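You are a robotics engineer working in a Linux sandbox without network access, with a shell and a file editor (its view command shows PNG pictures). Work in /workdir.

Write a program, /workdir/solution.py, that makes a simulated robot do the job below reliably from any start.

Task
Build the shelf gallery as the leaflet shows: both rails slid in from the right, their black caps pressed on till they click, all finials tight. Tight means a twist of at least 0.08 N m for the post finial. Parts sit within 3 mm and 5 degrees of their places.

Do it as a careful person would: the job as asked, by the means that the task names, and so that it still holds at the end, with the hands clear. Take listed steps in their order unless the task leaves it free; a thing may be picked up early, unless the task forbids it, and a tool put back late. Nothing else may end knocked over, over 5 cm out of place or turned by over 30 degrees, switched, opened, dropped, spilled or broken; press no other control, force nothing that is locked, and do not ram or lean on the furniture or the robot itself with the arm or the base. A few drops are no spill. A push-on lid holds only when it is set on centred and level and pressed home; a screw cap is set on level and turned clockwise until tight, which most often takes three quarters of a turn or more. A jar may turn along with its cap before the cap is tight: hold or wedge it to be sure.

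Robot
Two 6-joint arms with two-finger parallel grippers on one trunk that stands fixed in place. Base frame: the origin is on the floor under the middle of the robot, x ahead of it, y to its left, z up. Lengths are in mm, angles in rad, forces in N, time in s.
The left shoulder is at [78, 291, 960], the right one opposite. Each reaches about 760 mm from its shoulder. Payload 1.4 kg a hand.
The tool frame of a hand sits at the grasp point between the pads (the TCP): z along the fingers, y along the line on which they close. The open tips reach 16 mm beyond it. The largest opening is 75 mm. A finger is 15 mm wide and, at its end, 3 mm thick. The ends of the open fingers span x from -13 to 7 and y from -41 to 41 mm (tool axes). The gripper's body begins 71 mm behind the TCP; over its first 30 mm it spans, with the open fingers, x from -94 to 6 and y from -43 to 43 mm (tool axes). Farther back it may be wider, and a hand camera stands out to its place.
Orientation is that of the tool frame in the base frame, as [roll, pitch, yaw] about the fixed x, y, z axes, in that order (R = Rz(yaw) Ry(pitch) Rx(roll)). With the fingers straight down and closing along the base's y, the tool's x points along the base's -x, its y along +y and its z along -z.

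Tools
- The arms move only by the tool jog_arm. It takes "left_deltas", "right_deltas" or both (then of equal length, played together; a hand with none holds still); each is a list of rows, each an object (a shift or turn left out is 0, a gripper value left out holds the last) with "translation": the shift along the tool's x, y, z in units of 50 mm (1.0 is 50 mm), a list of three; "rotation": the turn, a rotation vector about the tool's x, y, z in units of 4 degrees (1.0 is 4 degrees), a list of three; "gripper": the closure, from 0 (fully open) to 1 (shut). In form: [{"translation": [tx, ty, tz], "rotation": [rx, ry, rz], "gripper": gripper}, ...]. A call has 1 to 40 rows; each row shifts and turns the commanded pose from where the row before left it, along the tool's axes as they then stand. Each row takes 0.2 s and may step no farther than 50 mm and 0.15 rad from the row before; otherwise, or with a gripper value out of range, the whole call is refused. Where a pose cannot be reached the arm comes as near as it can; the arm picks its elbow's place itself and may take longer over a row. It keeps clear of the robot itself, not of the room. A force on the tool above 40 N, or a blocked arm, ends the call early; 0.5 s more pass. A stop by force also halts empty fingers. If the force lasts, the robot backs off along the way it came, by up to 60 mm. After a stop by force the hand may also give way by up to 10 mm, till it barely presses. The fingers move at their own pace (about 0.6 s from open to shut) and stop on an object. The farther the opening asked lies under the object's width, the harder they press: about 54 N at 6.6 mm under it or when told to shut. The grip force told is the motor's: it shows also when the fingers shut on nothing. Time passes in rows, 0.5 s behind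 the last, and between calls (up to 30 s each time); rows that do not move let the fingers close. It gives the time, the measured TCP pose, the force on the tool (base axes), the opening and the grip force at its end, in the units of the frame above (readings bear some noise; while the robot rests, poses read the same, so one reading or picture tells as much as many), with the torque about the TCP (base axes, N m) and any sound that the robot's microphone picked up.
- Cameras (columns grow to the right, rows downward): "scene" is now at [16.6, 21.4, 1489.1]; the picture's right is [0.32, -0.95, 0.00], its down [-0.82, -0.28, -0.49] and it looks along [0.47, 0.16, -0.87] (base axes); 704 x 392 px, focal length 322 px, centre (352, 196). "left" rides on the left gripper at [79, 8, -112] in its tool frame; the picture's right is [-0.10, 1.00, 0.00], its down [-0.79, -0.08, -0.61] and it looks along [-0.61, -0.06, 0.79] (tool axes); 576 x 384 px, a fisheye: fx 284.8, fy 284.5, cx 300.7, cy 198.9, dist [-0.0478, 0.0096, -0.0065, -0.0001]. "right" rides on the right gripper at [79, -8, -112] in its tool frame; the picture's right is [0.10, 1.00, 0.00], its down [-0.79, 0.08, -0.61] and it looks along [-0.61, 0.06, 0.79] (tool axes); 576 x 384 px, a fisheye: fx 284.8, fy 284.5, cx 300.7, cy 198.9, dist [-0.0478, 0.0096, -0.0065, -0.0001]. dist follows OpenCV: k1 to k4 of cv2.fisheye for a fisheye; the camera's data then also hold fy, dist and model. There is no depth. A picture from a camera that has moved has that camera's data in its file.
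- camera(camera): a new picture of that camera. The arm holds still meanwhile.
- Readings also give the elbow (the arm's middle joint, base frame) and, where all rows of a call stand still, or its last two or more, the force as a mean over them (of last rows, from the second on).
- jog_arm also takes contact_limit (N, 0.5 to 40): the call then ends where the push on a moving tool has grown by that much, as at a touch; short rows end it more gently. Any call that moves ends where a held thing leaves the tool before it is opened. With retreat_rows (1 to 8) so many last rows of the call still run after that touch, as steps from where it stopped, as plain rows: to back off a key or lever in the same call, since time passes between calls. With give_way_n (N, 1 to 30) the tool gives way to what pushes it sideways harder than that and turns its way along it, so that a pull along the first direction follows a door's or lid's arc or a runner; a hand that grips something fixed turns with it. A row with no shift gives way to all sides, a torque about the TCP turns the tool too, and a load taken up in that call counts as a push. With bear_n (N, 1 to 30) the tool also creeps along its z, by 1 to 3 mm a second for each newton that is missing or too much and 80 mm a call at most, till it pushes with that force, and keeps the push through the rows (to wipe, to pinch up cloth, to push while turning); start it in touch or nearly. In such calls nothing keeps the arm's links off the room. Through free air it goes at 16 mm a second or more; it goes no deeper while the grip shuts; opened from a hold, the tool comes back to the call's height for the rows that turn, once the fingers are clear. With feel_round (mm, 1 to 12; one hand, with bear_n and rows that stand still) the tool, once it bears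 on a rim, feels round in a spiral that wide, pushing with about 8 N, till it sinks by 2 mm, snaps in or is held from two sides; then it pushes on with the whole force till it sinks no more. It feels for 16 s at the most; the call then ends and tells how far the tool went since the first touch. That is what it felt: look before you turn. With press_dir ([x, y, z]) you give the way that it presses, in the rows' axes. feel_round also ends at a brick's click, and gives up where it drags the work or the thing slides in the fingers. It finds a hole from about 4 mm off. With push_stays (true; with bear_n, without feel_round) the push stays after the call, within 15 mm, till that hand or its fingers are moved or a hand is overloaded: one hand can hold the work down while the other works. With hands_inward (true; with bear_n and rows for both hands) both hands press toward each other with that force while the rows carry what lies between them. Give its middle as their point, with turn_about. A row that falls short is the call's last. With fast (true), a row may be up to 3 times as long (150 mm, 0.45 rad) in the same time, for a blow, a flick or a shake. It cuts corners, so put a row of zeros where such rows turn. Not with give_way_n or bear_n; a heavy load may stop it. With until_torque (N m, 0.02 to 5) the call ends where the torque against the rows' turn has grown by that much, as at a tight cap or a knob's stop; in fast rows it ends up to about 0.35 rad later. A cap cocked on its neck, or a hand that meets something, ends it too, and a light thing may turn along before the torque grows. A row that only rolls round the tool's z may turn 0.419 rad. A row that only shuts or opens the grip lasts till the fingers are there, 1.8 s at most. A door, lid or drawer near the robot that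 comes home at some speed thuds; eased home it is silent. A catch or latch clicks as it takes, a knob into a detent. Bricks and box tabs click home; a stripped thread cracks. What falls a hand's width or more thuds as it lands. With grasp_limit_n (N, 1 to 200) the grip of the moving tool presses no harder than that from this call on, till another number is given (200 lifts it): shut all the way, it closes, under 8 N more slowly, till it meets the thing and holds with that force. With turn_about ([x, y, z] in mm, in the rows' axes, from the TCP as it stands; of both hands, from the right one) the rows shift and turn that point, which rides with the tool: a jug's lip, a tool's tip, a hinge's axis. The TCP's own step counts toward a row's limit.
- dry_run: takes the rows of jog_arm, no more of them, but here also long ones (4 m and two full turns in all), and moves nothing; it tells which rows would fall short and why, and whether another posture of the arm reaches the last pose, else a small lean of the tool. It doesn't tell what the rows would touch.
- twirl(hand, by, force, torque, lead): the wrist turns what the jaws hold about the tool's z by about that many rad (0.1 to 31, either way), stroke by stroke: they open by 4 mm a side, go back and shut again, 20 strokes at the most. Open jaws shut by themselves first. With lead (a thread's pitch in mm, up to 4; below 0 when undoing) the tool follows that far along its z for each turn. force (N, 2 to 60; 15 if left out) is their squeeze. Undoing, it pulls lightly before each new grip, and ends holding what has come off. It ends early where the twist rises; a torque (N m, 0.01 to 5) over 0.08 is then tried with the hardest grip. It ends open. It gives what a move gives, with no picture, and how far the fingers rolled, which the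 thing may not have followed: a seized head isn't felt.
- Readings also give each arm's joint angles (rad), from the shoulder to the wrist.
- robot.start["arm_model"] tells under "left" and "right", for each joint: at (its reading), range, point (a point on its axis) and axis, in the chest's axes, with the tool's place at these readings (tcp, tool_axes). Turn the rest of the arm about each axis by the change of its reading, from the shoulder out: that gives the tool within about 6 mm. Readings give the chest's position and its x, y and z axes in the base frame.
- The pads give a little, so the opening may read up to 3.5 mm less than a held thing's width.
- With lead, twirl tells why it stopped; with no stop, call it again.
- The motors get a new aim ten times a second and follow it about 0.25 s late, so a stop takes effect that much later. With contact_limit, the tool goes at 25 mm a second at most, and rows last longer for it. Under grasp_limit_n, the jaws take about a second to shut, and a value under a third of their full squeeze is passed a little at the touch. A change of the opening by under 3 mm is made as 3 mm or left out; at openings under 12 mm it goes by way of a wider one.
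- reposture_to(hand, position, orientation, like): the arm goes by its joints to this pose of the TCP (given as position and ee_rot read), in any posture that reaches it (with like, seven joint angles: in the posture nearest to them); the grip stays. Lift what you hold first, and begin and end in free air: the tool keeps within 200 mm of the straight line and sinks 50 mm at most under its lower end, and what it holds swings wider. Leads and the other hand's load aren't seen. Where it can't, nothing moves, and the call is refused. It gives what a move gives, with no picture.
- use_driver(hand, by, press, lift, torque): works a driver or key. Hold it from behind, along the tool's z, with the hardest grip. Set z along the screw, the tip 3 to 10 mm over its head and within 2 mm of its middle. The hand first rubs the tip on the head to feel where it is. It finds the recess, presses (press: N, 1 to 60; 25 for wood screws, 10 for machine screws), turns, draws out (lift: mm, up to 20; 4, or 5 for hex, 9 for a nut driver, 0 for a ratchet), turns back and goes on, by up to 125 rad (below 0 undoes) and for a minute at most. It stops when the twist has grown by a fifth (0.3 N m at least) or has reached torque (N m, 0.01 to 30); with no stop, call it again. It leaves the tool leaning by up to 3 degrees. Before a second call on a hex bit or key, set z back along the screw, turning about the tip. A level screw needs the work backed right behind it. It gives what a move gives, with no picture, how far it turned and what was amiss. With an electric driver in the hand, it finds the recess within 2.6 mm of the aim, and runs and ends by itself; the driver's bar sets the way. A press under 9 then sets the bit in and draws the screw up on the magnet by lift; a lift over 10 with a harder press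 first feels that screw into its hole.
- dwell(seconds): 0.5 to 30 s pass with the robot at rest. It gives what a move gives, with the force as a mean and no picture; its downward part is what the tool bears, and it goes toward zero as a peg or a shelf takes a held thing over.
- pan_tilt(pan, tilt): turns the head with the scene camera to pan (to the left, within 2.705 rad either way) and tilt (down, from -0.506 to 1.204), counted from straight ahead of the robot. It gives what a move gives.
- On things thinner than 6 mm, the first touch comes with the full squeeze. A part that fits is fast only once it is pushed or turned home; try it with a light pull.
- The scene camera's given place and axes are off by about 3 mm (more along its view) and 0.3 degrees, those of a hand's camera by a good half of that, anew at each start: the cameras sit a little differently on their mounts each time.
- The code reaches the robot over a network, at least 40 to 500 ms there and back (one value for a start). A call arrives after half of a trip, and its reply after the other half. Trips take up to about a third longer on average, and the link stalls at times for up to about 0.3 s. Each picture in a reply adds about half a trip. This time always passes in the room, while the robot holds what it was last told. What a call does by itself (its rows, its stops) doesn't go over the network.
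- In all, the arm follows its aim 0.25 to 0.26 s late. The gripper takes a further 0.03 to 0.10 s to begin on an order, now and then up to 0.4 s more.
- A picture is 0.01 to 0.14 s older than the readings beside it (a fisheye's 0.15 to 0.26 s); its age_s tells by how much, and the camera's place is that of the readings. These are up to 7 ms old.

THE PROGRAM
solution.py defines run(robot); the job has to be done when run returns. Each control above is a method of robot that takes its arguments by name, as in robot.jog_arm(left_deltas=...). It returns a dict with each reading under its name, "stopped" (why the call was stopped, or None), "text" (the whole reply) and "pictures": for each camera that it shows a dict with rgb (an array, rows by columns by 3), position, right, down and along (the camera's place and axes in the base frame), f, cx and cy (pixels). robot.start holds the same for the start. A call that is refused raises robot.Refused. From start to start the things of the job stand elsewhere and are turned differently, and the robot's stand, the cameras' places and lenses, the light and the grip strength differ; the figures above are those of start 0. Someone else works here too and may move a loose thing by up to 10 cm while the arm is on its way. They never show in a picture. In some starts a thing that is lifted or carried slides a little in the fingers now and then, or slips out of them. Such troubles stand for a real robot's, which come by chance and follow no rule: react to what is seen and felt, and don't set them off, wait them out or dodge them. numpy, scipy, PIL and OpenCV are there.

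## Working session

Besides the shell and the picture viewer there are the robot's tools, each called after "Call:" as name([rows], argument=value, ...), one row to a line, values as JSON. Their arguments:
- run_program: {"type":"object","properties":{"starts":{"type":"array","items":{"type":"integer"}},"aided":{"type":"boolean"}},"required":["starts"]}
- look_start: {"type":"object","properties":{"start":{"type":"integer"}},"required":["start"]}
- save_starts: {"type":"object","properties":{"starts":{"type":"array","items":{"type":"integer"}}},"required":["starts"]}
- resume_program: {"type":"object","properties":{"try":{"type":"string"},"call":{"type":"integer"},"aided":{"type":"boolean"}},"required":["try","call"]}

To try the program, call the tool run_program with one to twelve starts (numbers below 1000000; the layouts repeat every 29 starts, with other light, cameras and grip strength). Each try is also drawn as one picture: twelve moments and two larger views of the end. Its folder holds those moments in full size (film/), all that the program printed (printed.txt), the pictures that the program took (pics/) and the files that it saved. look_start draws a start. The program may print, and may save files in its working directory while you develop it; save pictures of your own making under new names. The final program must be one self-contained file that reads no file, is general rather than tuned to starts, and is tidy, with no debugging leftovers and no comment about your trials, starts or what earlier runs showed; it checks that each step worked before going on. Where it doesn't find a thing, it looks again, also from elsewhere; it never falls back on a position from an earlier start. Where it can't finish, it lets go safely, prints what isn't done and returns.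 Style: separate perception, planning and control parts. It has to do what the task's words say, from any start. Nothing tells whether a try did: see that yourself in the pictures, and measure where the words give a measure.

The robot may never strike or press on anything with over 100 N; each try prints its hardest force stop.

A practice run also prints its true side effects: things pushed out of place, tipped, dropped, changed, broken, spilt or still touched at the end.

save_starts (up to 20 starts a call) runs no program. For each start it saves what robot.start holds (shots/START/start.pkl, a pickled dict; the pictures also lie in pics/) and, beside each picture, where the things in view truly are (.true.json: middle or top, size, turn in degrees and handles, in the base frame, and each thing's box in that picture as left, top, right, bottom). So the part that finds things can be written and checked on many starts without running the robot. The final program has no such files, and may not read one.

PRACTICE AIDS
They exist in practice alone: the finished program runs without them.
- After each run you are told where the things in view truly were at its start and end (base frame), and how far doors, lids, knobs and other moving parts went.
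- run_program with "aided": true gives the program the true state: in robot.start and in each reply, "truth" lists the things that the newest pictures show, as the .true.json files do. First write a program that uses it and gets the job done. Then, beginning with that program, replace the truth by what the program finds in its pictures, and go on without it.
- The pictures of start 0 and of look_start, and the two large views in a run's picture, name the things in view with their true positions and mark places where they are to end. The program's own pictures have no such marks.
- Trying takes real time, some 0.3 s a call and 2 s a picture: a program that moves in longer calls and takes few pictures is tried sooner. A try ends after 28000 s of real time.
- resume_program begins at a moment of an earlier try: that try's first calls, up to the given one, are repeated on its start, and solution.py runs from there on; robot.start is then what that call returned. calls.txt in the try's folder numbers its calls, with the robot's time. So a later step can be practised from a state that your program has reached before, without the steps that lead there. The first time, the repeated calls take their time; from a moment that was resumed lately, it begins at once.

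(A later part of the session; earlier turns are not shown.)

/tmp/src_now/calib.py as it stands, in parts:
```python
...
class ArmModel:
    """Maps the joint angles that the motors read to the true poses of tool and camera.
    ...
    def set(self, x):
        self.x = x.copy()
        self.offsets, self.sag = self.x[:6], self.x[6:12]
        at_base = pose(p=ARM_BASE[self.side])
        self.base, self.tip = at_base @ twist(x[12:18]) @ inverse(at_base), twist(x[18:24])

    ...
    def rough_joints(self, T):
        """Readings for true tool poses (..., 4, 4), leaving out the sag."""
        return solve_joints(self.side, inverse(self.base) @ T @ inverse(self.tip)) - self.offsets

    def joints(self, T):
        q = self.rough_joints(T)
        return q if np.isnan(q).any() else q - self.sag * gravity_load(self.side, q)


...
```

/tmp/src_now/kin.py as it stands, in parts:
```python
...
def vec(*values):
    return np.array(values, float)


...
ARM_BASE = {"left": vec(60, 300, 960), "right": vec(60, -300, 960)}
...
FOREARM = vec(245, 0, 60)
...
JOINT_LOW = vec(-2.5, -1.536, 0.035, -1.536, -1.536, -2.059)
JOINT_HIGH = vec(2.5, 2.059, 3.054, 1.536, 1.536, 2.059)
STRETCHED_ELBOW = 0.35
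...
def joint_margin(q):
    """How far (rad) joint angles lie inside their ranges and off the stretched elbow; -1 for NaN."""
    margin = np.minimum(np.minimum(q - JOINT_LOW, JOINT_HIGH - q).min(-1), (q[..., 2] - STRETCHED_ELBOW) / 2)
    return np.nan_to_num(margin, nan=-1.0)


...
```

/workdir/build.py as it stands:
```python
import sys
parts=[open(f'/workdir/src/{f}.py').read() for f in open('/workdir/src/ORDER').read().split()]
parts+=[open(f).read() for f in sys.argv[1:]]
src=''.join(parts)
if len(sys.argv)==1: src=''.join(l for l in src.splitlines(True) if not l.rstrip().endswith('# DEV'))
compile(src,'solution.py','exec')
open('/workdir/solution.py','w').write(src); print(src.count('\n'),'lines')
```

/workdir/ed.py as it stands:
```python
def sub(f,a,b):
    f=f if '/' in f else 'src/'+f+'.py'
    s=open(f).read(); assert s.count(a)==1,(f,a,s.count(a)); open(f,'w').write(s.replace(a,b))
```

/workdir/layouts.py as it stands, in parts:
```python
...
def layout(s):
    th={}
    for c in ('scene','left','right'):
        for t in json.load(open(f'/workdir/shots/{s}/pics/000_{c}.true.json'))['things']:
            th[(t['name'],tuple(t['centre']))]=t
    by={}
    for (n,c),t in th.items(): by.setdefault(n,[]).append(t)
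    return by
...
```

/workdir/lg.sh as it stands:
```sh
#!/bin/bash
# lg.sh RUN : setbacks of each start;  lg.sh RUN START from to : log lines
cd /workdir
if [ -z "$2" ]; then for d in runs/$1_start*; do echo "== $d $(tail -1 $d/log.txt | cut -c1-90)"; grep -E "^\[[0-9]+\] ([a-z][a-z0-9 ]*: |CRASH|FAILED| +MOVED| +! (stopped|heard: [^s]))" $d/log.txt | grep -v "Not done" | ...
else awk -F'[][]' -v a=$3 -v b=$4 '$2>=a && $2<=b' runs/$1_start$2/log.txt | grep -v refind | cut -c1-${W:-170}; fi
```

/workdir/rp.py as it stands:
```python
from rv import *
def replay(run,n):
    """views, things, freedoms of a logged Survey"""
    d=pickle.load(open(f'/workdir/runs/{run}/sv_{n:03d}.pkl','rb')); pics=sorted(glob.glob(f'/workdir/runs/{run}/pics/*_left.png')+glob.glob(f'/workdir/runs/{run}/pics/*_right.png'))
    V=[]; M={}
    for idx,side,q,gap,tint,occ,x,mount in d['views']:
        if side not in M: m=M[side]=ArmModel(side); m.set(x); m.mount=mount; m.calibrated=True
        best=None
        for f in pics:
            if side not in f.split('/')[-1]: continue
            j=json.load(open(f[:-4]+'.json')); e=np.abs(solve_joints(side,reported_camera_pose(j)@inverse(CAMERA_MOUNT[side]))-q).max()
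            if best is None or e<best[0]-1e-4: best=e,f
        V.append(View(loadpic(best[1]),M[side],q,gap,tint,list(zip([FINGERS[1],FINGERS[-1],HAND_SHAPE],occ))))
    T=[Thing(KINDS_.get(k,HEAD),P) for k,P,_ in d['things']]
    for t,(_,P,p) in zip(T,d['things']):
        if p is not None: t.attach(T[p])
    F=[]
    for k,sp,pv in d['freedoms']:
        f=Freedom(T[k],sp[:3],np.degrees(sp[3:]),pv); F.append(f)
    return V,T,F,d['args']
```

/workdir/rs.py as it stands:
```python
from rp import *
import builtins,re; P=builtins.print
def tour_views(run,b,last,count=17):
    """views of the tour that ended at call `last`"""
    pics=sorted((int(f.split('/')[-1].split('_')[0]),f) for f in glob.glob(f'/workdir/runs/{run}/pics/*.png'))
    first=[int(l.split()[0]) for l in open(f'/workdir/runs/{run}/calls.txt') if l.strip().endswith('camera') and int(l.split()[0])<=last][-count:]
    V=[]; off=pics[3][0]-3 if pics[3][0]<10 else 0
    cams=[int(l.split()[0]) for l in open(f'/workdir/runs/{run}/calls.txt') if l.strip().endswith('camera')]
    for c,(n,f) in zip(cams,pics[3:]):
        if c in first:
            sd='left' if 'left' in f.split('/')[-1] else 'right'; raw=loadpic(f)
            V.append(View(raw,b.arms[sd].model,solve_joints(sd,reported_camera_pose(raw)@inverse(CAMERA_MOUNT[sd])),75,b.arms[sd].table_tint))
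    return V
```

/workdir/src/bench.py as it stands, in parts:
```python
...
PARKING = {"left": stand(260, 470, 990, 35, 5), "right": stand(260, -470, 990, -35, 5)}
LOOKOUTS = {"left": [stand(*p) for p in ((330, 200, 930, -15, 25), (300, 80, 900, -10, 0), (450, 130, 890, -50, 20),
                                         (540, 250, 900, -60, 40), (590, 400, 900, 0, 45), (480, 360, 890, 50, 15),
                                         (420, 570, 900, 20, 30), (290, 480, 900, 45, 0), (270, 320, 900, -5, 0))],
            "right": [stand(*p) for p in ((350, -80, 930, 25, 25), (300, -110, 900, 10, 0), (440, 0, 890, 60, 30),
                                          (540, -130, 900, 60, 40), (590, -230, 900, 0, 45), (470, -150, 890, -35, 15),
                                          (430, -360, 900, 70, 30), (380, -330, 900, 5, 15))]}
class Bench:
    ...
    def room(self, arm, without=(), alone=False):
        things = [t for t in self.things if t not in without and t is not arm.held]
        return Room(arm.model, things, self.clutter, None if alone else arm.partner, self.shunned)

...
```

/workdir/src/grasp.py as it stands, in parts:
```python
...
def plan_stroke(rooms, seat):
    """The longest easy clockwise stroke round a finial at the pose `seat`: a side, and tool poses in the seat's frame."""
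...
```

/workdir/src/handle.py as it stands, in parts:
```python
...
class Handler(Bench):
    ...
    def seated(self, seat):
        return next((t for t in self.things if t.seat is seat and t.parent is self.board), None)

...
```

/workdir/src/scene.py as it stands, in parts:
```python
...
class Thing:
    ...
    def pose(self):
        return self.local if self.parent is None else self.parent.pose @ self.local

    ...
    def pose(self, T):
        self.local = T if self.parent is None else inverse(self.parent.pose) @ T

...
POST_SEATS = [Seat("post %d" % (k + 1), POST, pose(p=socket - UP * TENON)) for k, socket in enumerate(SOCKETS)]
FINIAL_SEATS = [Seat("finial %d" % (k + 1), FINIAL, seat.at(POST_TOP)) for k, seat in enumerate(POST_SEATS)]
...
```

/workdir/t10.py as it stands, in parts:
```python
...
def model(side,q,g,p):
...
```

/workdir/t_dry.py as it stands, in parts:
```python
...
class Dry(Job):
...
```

```bash
cd /workdir && cat t_dry.py | head -60; cat t_s86.py | head -30
```

```text
"""offline: can a part dropped anywhere be brought to its seat?  python t_dry.py KIND N SEED"""
from rs import *
import sys,time
np.set_printoptions(precision=1,suppress=True,linewidth=200)
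class Reached(Exception): pass
class DryArm(FakeArm):
    held=None; gap=75.; OPEN=75.
class Dry(Job):
    def __init__(s,run,ck):
        s.arms={k:DryArm(k) for k in ('left','right')}; s.shunned=[]; load_state(s,f'/workdir/runs/{run}/{ck}'); s.trace=[]
        for k,a in s.arms.items(): a.pose=PARKING[k]; a.q=a.model.joints(a.pose)
        s.arms['left'].partner,s.arms['right'].partner=s.arms['right'],s.arms['left']
    def take(s,thing,arm,grasp,width,slack=4.5):
        s.trace.append(('haul ' if slack>5 else 'take ')+arm.side[0]); arm.gap=min(width,20)
        thing.parent,thing.local,thing.seat,arm.held=arm,inverse(grasp),None,thing
    def set_down(s,arm,targets,stance,costs=0.0):
        thing,gap=arm.held,arm.gap+FINGER_ROOM; tools=targets@inverse(thing.local)
        costs=costs+rate_tools(s.room(arm,alone=True),with_approach(tools),gap,0.0)
        if not np.isfinite(costs.min()): raise Setback('no way to set down')
        thing.parent=None; arm.held=None; thing.local=targets[costs.argmin()]; thing.stance=stance; s.trace.append('%s@%s'%(stance.name,thing.middle[:2].round()))
    def travel(s,*a,**k): raise Reached
def stage(run,kind,rng):
    cks=sorted(glob.glob(f'/workdir/runs/{run}/ck_*.pkl'),key=lambda f:int(f.split('_')[-1][:-4])); good=[]
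    for f in cks:
        b=Dry(run,f.split('/')[-1]); nxt=[x for x in b.steps() if x not in b.fast]
        if nxt and nxt[0].kind is kind and not any(a.held for a in b.arms.values()) and not b.seated(nxt[0]): good.append((b,nxt[0]))
    return good[rng.integers(len(good))] if good else (None,None)
if __name__=='__main__':
    kind=KINDS_[sys.argv[1]]; rng=np.random.default_rng(int(sys.argv[3])); runs=sorted(d.split('/')[-1] for d in glob.glob('/workdir/runs/04[147]_start*')); n=0; bad=0
    while n<int(sys.argv[2]):
        run=runs[rng.integers(len(runs))]; b,seat=stage(run,kind,rng)
        if b is None: continue
        loose=[t for t in b.things if t.kind is kind and t.parent is None]
        if not loose: continue
        part=loose[0]; b.things=[t for t in b.things if t not in loose[1:]]; others=[t for t in b.things if t is not part]
        stance=[x for x in kind.stances if x.name=='lying'][0]; room=Room(None,others,b.clutter)
        for _ in range(200):
            xy=vec(rng.uniform(b.area[0][0]+30,680),rng.uniform(-400,600)); g=float(ground_height(others,xy))
            T=pose(rot_z(rng.uniform(0,6.28)),vec(*xy,g))@stance.poses[rng.integers(len(stance.poses))]
            if room.part_clearance(kind,shifted(T,6*UP)[None])[0]>0: break
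        else: continue
        part.local,part.stance=T,stance; n+=1; t0=time.time(); at=part.middle; res='FAIL'
        near=bead_gap(placed_beads(T[None],BEADS[kind]),room.beads)[0]; wall=room.part_clearance(kind,shifted(T,20*UP)[None])[0]
        for tried in range(4):
            try: {POST:b.fit_post,RAIL:b.fit_rail,CAP:b.fit_cap,FINIAL:b.fit_finial}[kind](seat)
            except Reached: res='ok'; break
            except Setback as e:
                b.trace.append('<%s>'%str(e)[:18])
                if str(e).startswith('no way'): break
        bad+=res!='ok'
        if res!='ok' or len(b.trace)>4 or len(sys.argv)>4: P(n,res,run,seat.name,at,'axis %.0f'%math.degrees(math.atan2(T[1,2],T[0,2])),'onboard',apply(inverse(b.board.pose),at)[:2].round(),'near %.0f'%near,'%.0fs'%(time.time()-t0),' '.join(b.trace),flush=True)
    P('failed',bad,'of',n)
from rs import *
np.set_printoptions(precision=1,suppress=True,linewidth=200)
def st(run,ck):
    b=state(run,ck); b.shunned=[]
    for a in b.arms.values(): a.held=None
    b.room=lambda *a,**k: Bench.room(b,*a,**k); b.room_when_built=lambda a: Handler.room_when_built(b,a)
    return b
if __name__=='__main__':
    b=st('047_start86','ck_1021.pkl')
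    seat=FINIAL_SEATS[1]; post=[t for t in b.things if t.seat is POST_SEATS[1]]
    rooms={s:b.room(a,post,alone=True) for s,a in b.arms.items()}
    side,stroke=plan_stroke(rooms,b.board.pose@seat.pose); a=b.arms[side]
    tools=b.board.pose@seat.pose@stroke
    P(side,a.model.x)
    for T in tools:
        q=a.model.joints(T); A=forward(side,q); P(T[:3,3],np.degrees(q),np.degrees(solve_joints(side,A)-q).round(1),'%.2f'%joint_margin(q), 'clear %.0f'%rooms[side].hand_clearance(T[None],36)[0])
    for s,a in b.arms.items(): P(s,a.aim[:3,3])
```

```bash
cd /workdir && cat > t_strk.py <<'E'
from t_dry import *
import rs
def margin2(q):
    high=JOINT_HIGH-0.06*np.eye(6)[3]/np.maximum(q[...,2:3]-0.24,0.1)
    return np.nan_to_num(np.minimum(np.minimum(q-JOINT_LOW,high-q).min(-1),(q[...,2]-STRETCHED_ELBOW)/2),nan=-1.0)
G=plan_stroke.__globals__; m1=G['joint_margin']; seen=set()
for run in sorted(glob.glob('/workdir/runs/05[1-4]_*'))[:int(sys.argv[1])]:
    run=run.split('/')[-1]; cks=sorted(glob.glob(f'/workdir/runs/{run}/ck_*.pkl'),key=lambda f:int(f.split('_')[-1][:-4]))
    if not cks: continue
    b=Dry(run,cks[-1].split('/')[-1])
    if len(b.fast)<14: continue
    out=[]
    for m in (m1,margin2):
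        G['joint_margin']=m; r=[]
        for seat,ps in zip(FINIAL_SEATS,POST_SEATS):
            rooms={s:b.room(a,[b.seated(seat),b.seated(ps)],alone=True) for s,a in b.arms.items()}
            side,st=plan_stroke(rooms,b.board.pose@seat.pose); q=b.arms[side].model.rough_joints(b.board.pose@seat.pose@st)
            r.append('%s%3d/%2d'%(side[0],8*len(st)-8,np.degrees(q[:,2].min())))
        out.append(' '.join(r))
    P(run,' | '.join(out),'look',' '.join('%.2f'%min(margin2(a.model.joints(T)) for T in LOOKOUTS[s]+[PARKING[s]]) for s,a in b.arms.items()),flush=True)
for s in ARM_BASE: P([round(float(margin2(ArmModel(s).joints(T))),2) for T in LOOKOUTS[s]+[PARKING[s]]])
E
python build.py; time python t_strk.py 24
```

```text
2776 lines
051_start115 r128/46 l112/43 l144/37 l144/44 l160/47 | r128/46 l112/43 l128/47 l144/49 l152/50 look 0.16 0.26
051_start62 l248/85 l240/77 l224/64 l152/45 r144/38 | l248/85 l240/77 l224/64 l152/48 r144/42 look 0.19 0.23
051_start64 l264/94 l256/87 l240/76 l240/59 r232/76 | l264/94 l256/87 l240/76 l240/59 r232/76 look 0.27 0.22
051_start66 l240/85 l248/85 l240/78 l232/74 l232/65 | l240/85 l248/85 l240/87 l232/74 l232/65 look 0.16 0.20
051_start68 l240/84 l240/83 l232/66 r240/57 r240/67 | l240/84 l240/83 l232/77 r232/69 r240/77 look 0.15 0.26
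051_start74 l232/67 l224/65 r216/48 r232/67 r232/72 | l232/78 l224/65 r168/51 r232/67 r232/72 look 0.18 0.24
051_start84 l232/68 l224/70 l232/65 l232/52 r160/37 | l232/68 l224/70 l232/65 l200/60 r152/46 look 0.14 0.29
053_start116 l208/48 l224/50 l200/46 l152/42 r152/46 | l168/51 l176/53 l160/52 l144/48 r152/48 look 0.22 0.18
053_start119 r120/34 l112/44 l152/40 l232/52 l240/59 | r120/34 l112/44 l144/43 l232/52 l224/71 look 0.25 0.27
053_start136 l240/57 l232/65 l232/52 l168/41 r144/40 | l224/70 l232/65 l224/59 l152/51 r144/45 look 0.23 0.23
053_start139 l120/37 l120/35 l120/42 l104/40 r128/37 | l120/37 l120/35 l120/42 l104/40 r128/37 look 0.23 0.22
053_start143 l248/82 l248/80 l248/71 l240/64 l240/50 | l248/82 l248/80 l248/80 l240/75 l224/64 look 0.32 0.16
054_start117 l232/73 l240/67 l224/66 l208/51 l144/37 | l232/73 l232/78 l224/66 l160/58 l136/40 look 0.18 0.26
054_start127 l224/54 l176/39 l136/43 r128/35 r144/34 | l216/55 l152/50 l136/43 r128/35 r136/45 look 0.27 0.19
054_start128 l256/94 l256/92 l248/83 l240/76 r240/69 | l256/94 l256/92 l248/91 l240/85 r240/69 look 0.22 0.22
054_start133 l224/54 l232/61 l232/67 l232/66 l224/58 | l192/56 l232/61 l232/67 l232/66 l224/58 look 0.19 0.22
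054_start134 r136/39 l136/45 l168/41 l216/49 l224/51 | r136/39 l136/45 l152/50 l168/52 l192/53 look 0.22 0.27
054_start135 l232/76 l240/64 l224/57 r240/67 r240/75 | l232/76 l240/64 l224/57 r240/67 r240/85 look 0.22 0.23
054_start142 l232/66 l232/66 l232/59 l200/52 l144/41 | l232/66 l232/66 l224/66 l160/57 r144/39 look 0.15 0.31
[0.83, 0.42, 0.62, 0.54, 0.61, 0.55, 0.67, 0.46, 0.51, 0.21]
[0.78, 0.45, 0.57, 0.54, 0.63, 0.46, 0.46, 0.74, 0.21]
real	0m46.518s
user	0m43.769s
sys	0m1.543s
```

```bash
cd /workdir && cat ed.py && python - <<'E'
from ed import sub
sub('kin','''    """How far (rad) joint angles lie inside their ranges and off the stretched elbow; -1 for NaN."""
    margin = np.minimum(np.minimum(q - JOINT_LOW, JOINT_HIGH - q).min(-1), (q[..., 2] - STRETCHED_ELBOW) / 2)
    return np.nan_to_num(margin, nan=-1.0)''','''    """How far (rad) joint angles lie inside their ranges and off the stretched elbow; -1 for NaN.

    The straighter the elbow, the farther the wrist may truly be bent beyond its reading."""
    wrist = JOINT_HIGH[3] - q[..., 3] - 0.06 / np.maximum(q[..., 2] - ELBOW_CRANK, 0.1)
    margin = np.min([np.minimum(q - JOINT_LOW, JOINT_HIGH - q).min(-1), (q[..., 2] - STRETCHED_ELBOW) / 2, wrist], axis=0)
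    return np.nan_to_num(margin, nan=-1.0)''')
sub('kin','''FOREARM = vec(245, 0, 60)
''','''FOREARM = vec(245, 0, 60)
ELBOW_CRANK = math.atan2(FOREARM[2], FOREARM[0])
''')
sub('kin','q2 = bend + math.atan2(FOREARM[2], FOREARM[0])','q2 = bend + ELBOW_CRANK')
E
python build.py; ./lg.sh 054 134 440 460 | cut -c1-150; ls runs/054_start134 | grep -E "my_06[5-9]|my_07[0-9]|my_08[0-3]"
```

```text
def sub(f,a,b):
    f=f if '/' in f else 'src/'+f+'.py'
    s=open(f).read(); assert s.count(a)==1,(f,a,s.count(a)); open(f,'w').write(s.replace(a,b))
2780 lines
[455]     #61 sight_in_seat l board 0.79/344 [ 0.4 -0.1  1.1  0.2  0.1 -0.1] rail's head 0.87/12 [ 0.3 -0.3  0.3  0.   0.   0. ] cams
[455]     #62 shaft_goes_on l shaft behind a supposed head 0.00/38 [0. 0. 0. 0. 0. 0.] cams
[455]     #63 sight_in_seat l board 0.79/347 [ 0.4 -0.1  1.2  0.2  0.1 -0.1] rail's head 0.00/19 [0. 0. 0. 0. 0. 0.] cams
[455]     #64 sight_in_seat l board 0.79/348 [ 0.5 -0.1  1.2  0.2  0.1 -0.1] rail's head 0.00/19 [0. 0. 0. 0. 0. 0.] cams
[455]   inspect upper rail -0.3 TRUE [-0.2 -0.1 -0.5] yaw -90 tilt 90 board [499.0, 145.0]
[455] DONE upper rail t=882 TRUE [-0.2 -0.1 -0.5] yaw -90 tilt 90 board [499.0, 145.0]
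[455]   take cap lying [322.6 316.  746.2] left lean 42 (np.float64(15.2),)
[459]     #65 sight_lying l cap 0.06/28 [ 1.2  2.5 -0.  -0.  -0.   1.3] cams
[459] cap of the upper rail: the cap is not where it was
[459] SETBACK in <lambda> fit_cap fetch take2 take
my_065_sight_lying_cap.jpg
my_066_refind_board_board.jpg
my_067_refind_board_board.jpg
my_068_sight_lying_cap.jpg
my_069_sight_lying_cap.jpg
my_070_sight_held_cap.jpg
my_071_gauge_board.jpg
my_072_refind_board_board.jpg
my_073_refind_board_board.jpg
my_074_sight_lying_cap.jpg
my_075_refind_board_board.jpg
my_076_refind_board_board.jpg
my_077_sight_lying_cap.jpg
my_078_refind_board_board.jpg
my_079_refind_board_board.jpg
my_080_sight_lying_cap.jpg
my_081_refind_board_board.jpg
my_082_refind_board_board.jpg
my_083_sight_lying_cap.jpg
```

```bash
cd /workdir && ls && wc -l src/*.py solution.py
```

```text
b.sh
build.py
bx.sh
calibs.pkl
dev.py
ed.py
kin0.py
kin1.py
layouts.py
lg.sh
log.txt
mont.py
pics
resid.pkl
rp.py
rs.py
runs
rv.py
shapefit.py
shots
solution.py
src
src_bak1
src_bak2
src_bak3
src_bak4
src_bak5
src_bak6
src_bak7
start0
stats.py
sv.py
t1.py
t10.py
t11.py
t12.py
t13.py
t14.py
t15.py
t16.py
t17.py
t18.py
t19.py
t2.py
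t20.py
t21.py
t22.py
t23.py
t24.py
t25.py
t26.py
t27.py
t28.py
t29.py
t3.py
t30.py
t31.py
t32.py
t33.py
t34.py
t35.py
t36.py
t4.py
t40.py
t41.py
t42.py
t5.py
t6.py
t7.py
t8.py
t9.py
t_dry.py
t_f3.py
t_hold.py
t_lim.py
t_lim2.py
t_lim3.py
t_mem.py
t_p84.py
t_r83.py
t_rst.py
t_s86.py
t_strk.py
t_stub.py
v
wl.py
worlds.pkl
x
   243 src/arm.py
   185 src/bench.py
   142 src/calib.py
    36 src/cam.py
   218 src/edges.py
   312 src/fitting.py
   266 src/grasp.py
   192 src/handle.py
   108 src/job.py
   193 src/kin.py
    86 src/parts.py
   227 src/room.py
   444 src/scene.py
   144 src/solid.py
  2780 solution.py
  5576 total
```

```bash
cd /workdir && python build.py && cat src/job.py && grep -n "TRIES" src/*.py
```

```text
2780 lines


# ----------------------------------------------------------------------------
# The job: the leaflet's steps in their order, and getting over setbacks
# ----------------------------------------------------------------------------
class Job(Fitter):
    TRIES = 8

    @property
    def troubles(self):
        """Besides setbacks: calls that the robot refuses, and sums that fail on what a view shows."""
        return Setback, self.robot.Refused, ValueError, IndexError, ArithmeticError, cv2.error

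    def steps(self):
        """Posts and finials go on from the end that is harder to reach."""
        def reach(seat):
            return min(np.linalg.norm((self.board.pose @ seat.pose)[:3, 3] - base) for base in ARM_BASE.values())

        order = -1 if self.board is not None and reach(POST_SEATS[-1]) > reach(POST_SEATS[0]) else 1
        return POST_SEATS[::order] + [RAIL_SEATS[0], CAP_SEATS[0], RAIL_SEATS[1], CAP_SEATS[1]] + FINIAL_SEATS[::order]

    def persist(self, name, step):
        """Works at a step, looking again where something is astray, till it is done. Returns whether it is."""
        trouble, self.shunned = None, []
        for tried in range(self.TRIES):
            try:
                if trouble is not None:
                    self.recover(trouble, tried)
                step()
                return True
            except self.troubles as setback:
                print("%s: %s" % (name, setback))
                trouble = setback
        return False

    def gather(self):
        """Draws nearer the parts that are hard to reach, or will be once the gallery stands."""
        for arm in self.arms.values():
            self.put_down(arm)
        far = [t for t in self.things if t.kind in CATCH_POINTS and not self.within_reach(t)]
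        if sum(self.haul(part) for part in far):
            self.survey()

    def finish(self, seat):
        fit = {POST: self.fit_post, RAIL: self.fit_rail, CAP: self.fit_cap, FINIAL: self.fit_finial}[seat.kind]
        done = self.persist(seat.name, lambda: seat in self.fast or fit(seat))
        if done:
            self.fast.add(seat)
        return done

    def check_rails(self):
        """The capped rails can still slide a little, so they are pushed home till both are seen to be there."""
        for _ in range(3):
            if not any([self.push_home(seat, 1.2) for seat in RAIL_SEATS]):
                return

    def clear(self, arm):
        """Takes the load off a hand; an empty one is drawn back from what it touches."""
        if arm.held is not None and arm.empty():
            part, arm.held = arm.held, None
            self.place(part, None if part.seat is None else max(part.seat.out(inverse(self.board.pose) @ part.pose), 0))
        arm.relax()
        if arm.held is None:
            if not arm.empty():
                arm.open(min(arm.gap + FINGER_ROOM, arm.OPEN))
            if self.room(arm).hand_clearance(arm.pose[None], arm.gap)[0] < 15:
                arm.move(plan_standoff(self.room(arm), arm.pose, arm.gap), 0.25)

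    def put_down(self, arm):
        """Lays the part in the hand, if any, on a free spot."""
        for T, stance in resting_places(arm.held, self.things, self.clutter, self.area) if arm.held else ():
            with contextlib.suppress(Setback):
                return self.rest(arm, T, stance)

    def recover(self, trouble, tried):
        """Frees the hands. A part in the hand gets a second go before it is put down and taken anew."""
        for arm in self.arms.values():
            self.shunned.append(arm.pose)
            self.clear(arm)
        holders = [arm for arm in self.arms.values() if arm.held is not None]
        if holders and tried % 2 == 0:
            self.put_down(holders[0])
        if isinstance(trouble, Astray) or tried > 1:
            self.survey()

    def work(self):
        for _ in range(3):
            with contextlib.suppress(*self.troubles):
                self.survey()
                break
        if self.clutter is not None:
            self.persist("gathering", self.gather)
            if all(self.finish(seat) for seat in self.steps()) and not self.persist("rails", self.check_rails):
                self.fast -= set(RAIL_SEATS)

    def stand_back(self):
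        for step, arm in itertools.product((self.clear, self.put_down, self.park), self.arms.values()):
            with contextlib.suppress(*self.troubles):
                step(arm)


def run(robot):
    job = Job(robot)
    job.work()
    if job.clutter is not None:
        job.stand_back()
    missing = [seat.name for seat in job.steps() if seat not in job.fast]
    print("Not done: " + ", ".join(missing) if missing else "The shelf gallery is built.")
src/job.py:7:    TRIES = 8
src/job.py:25:        for tried in range(self.TRIES):
```

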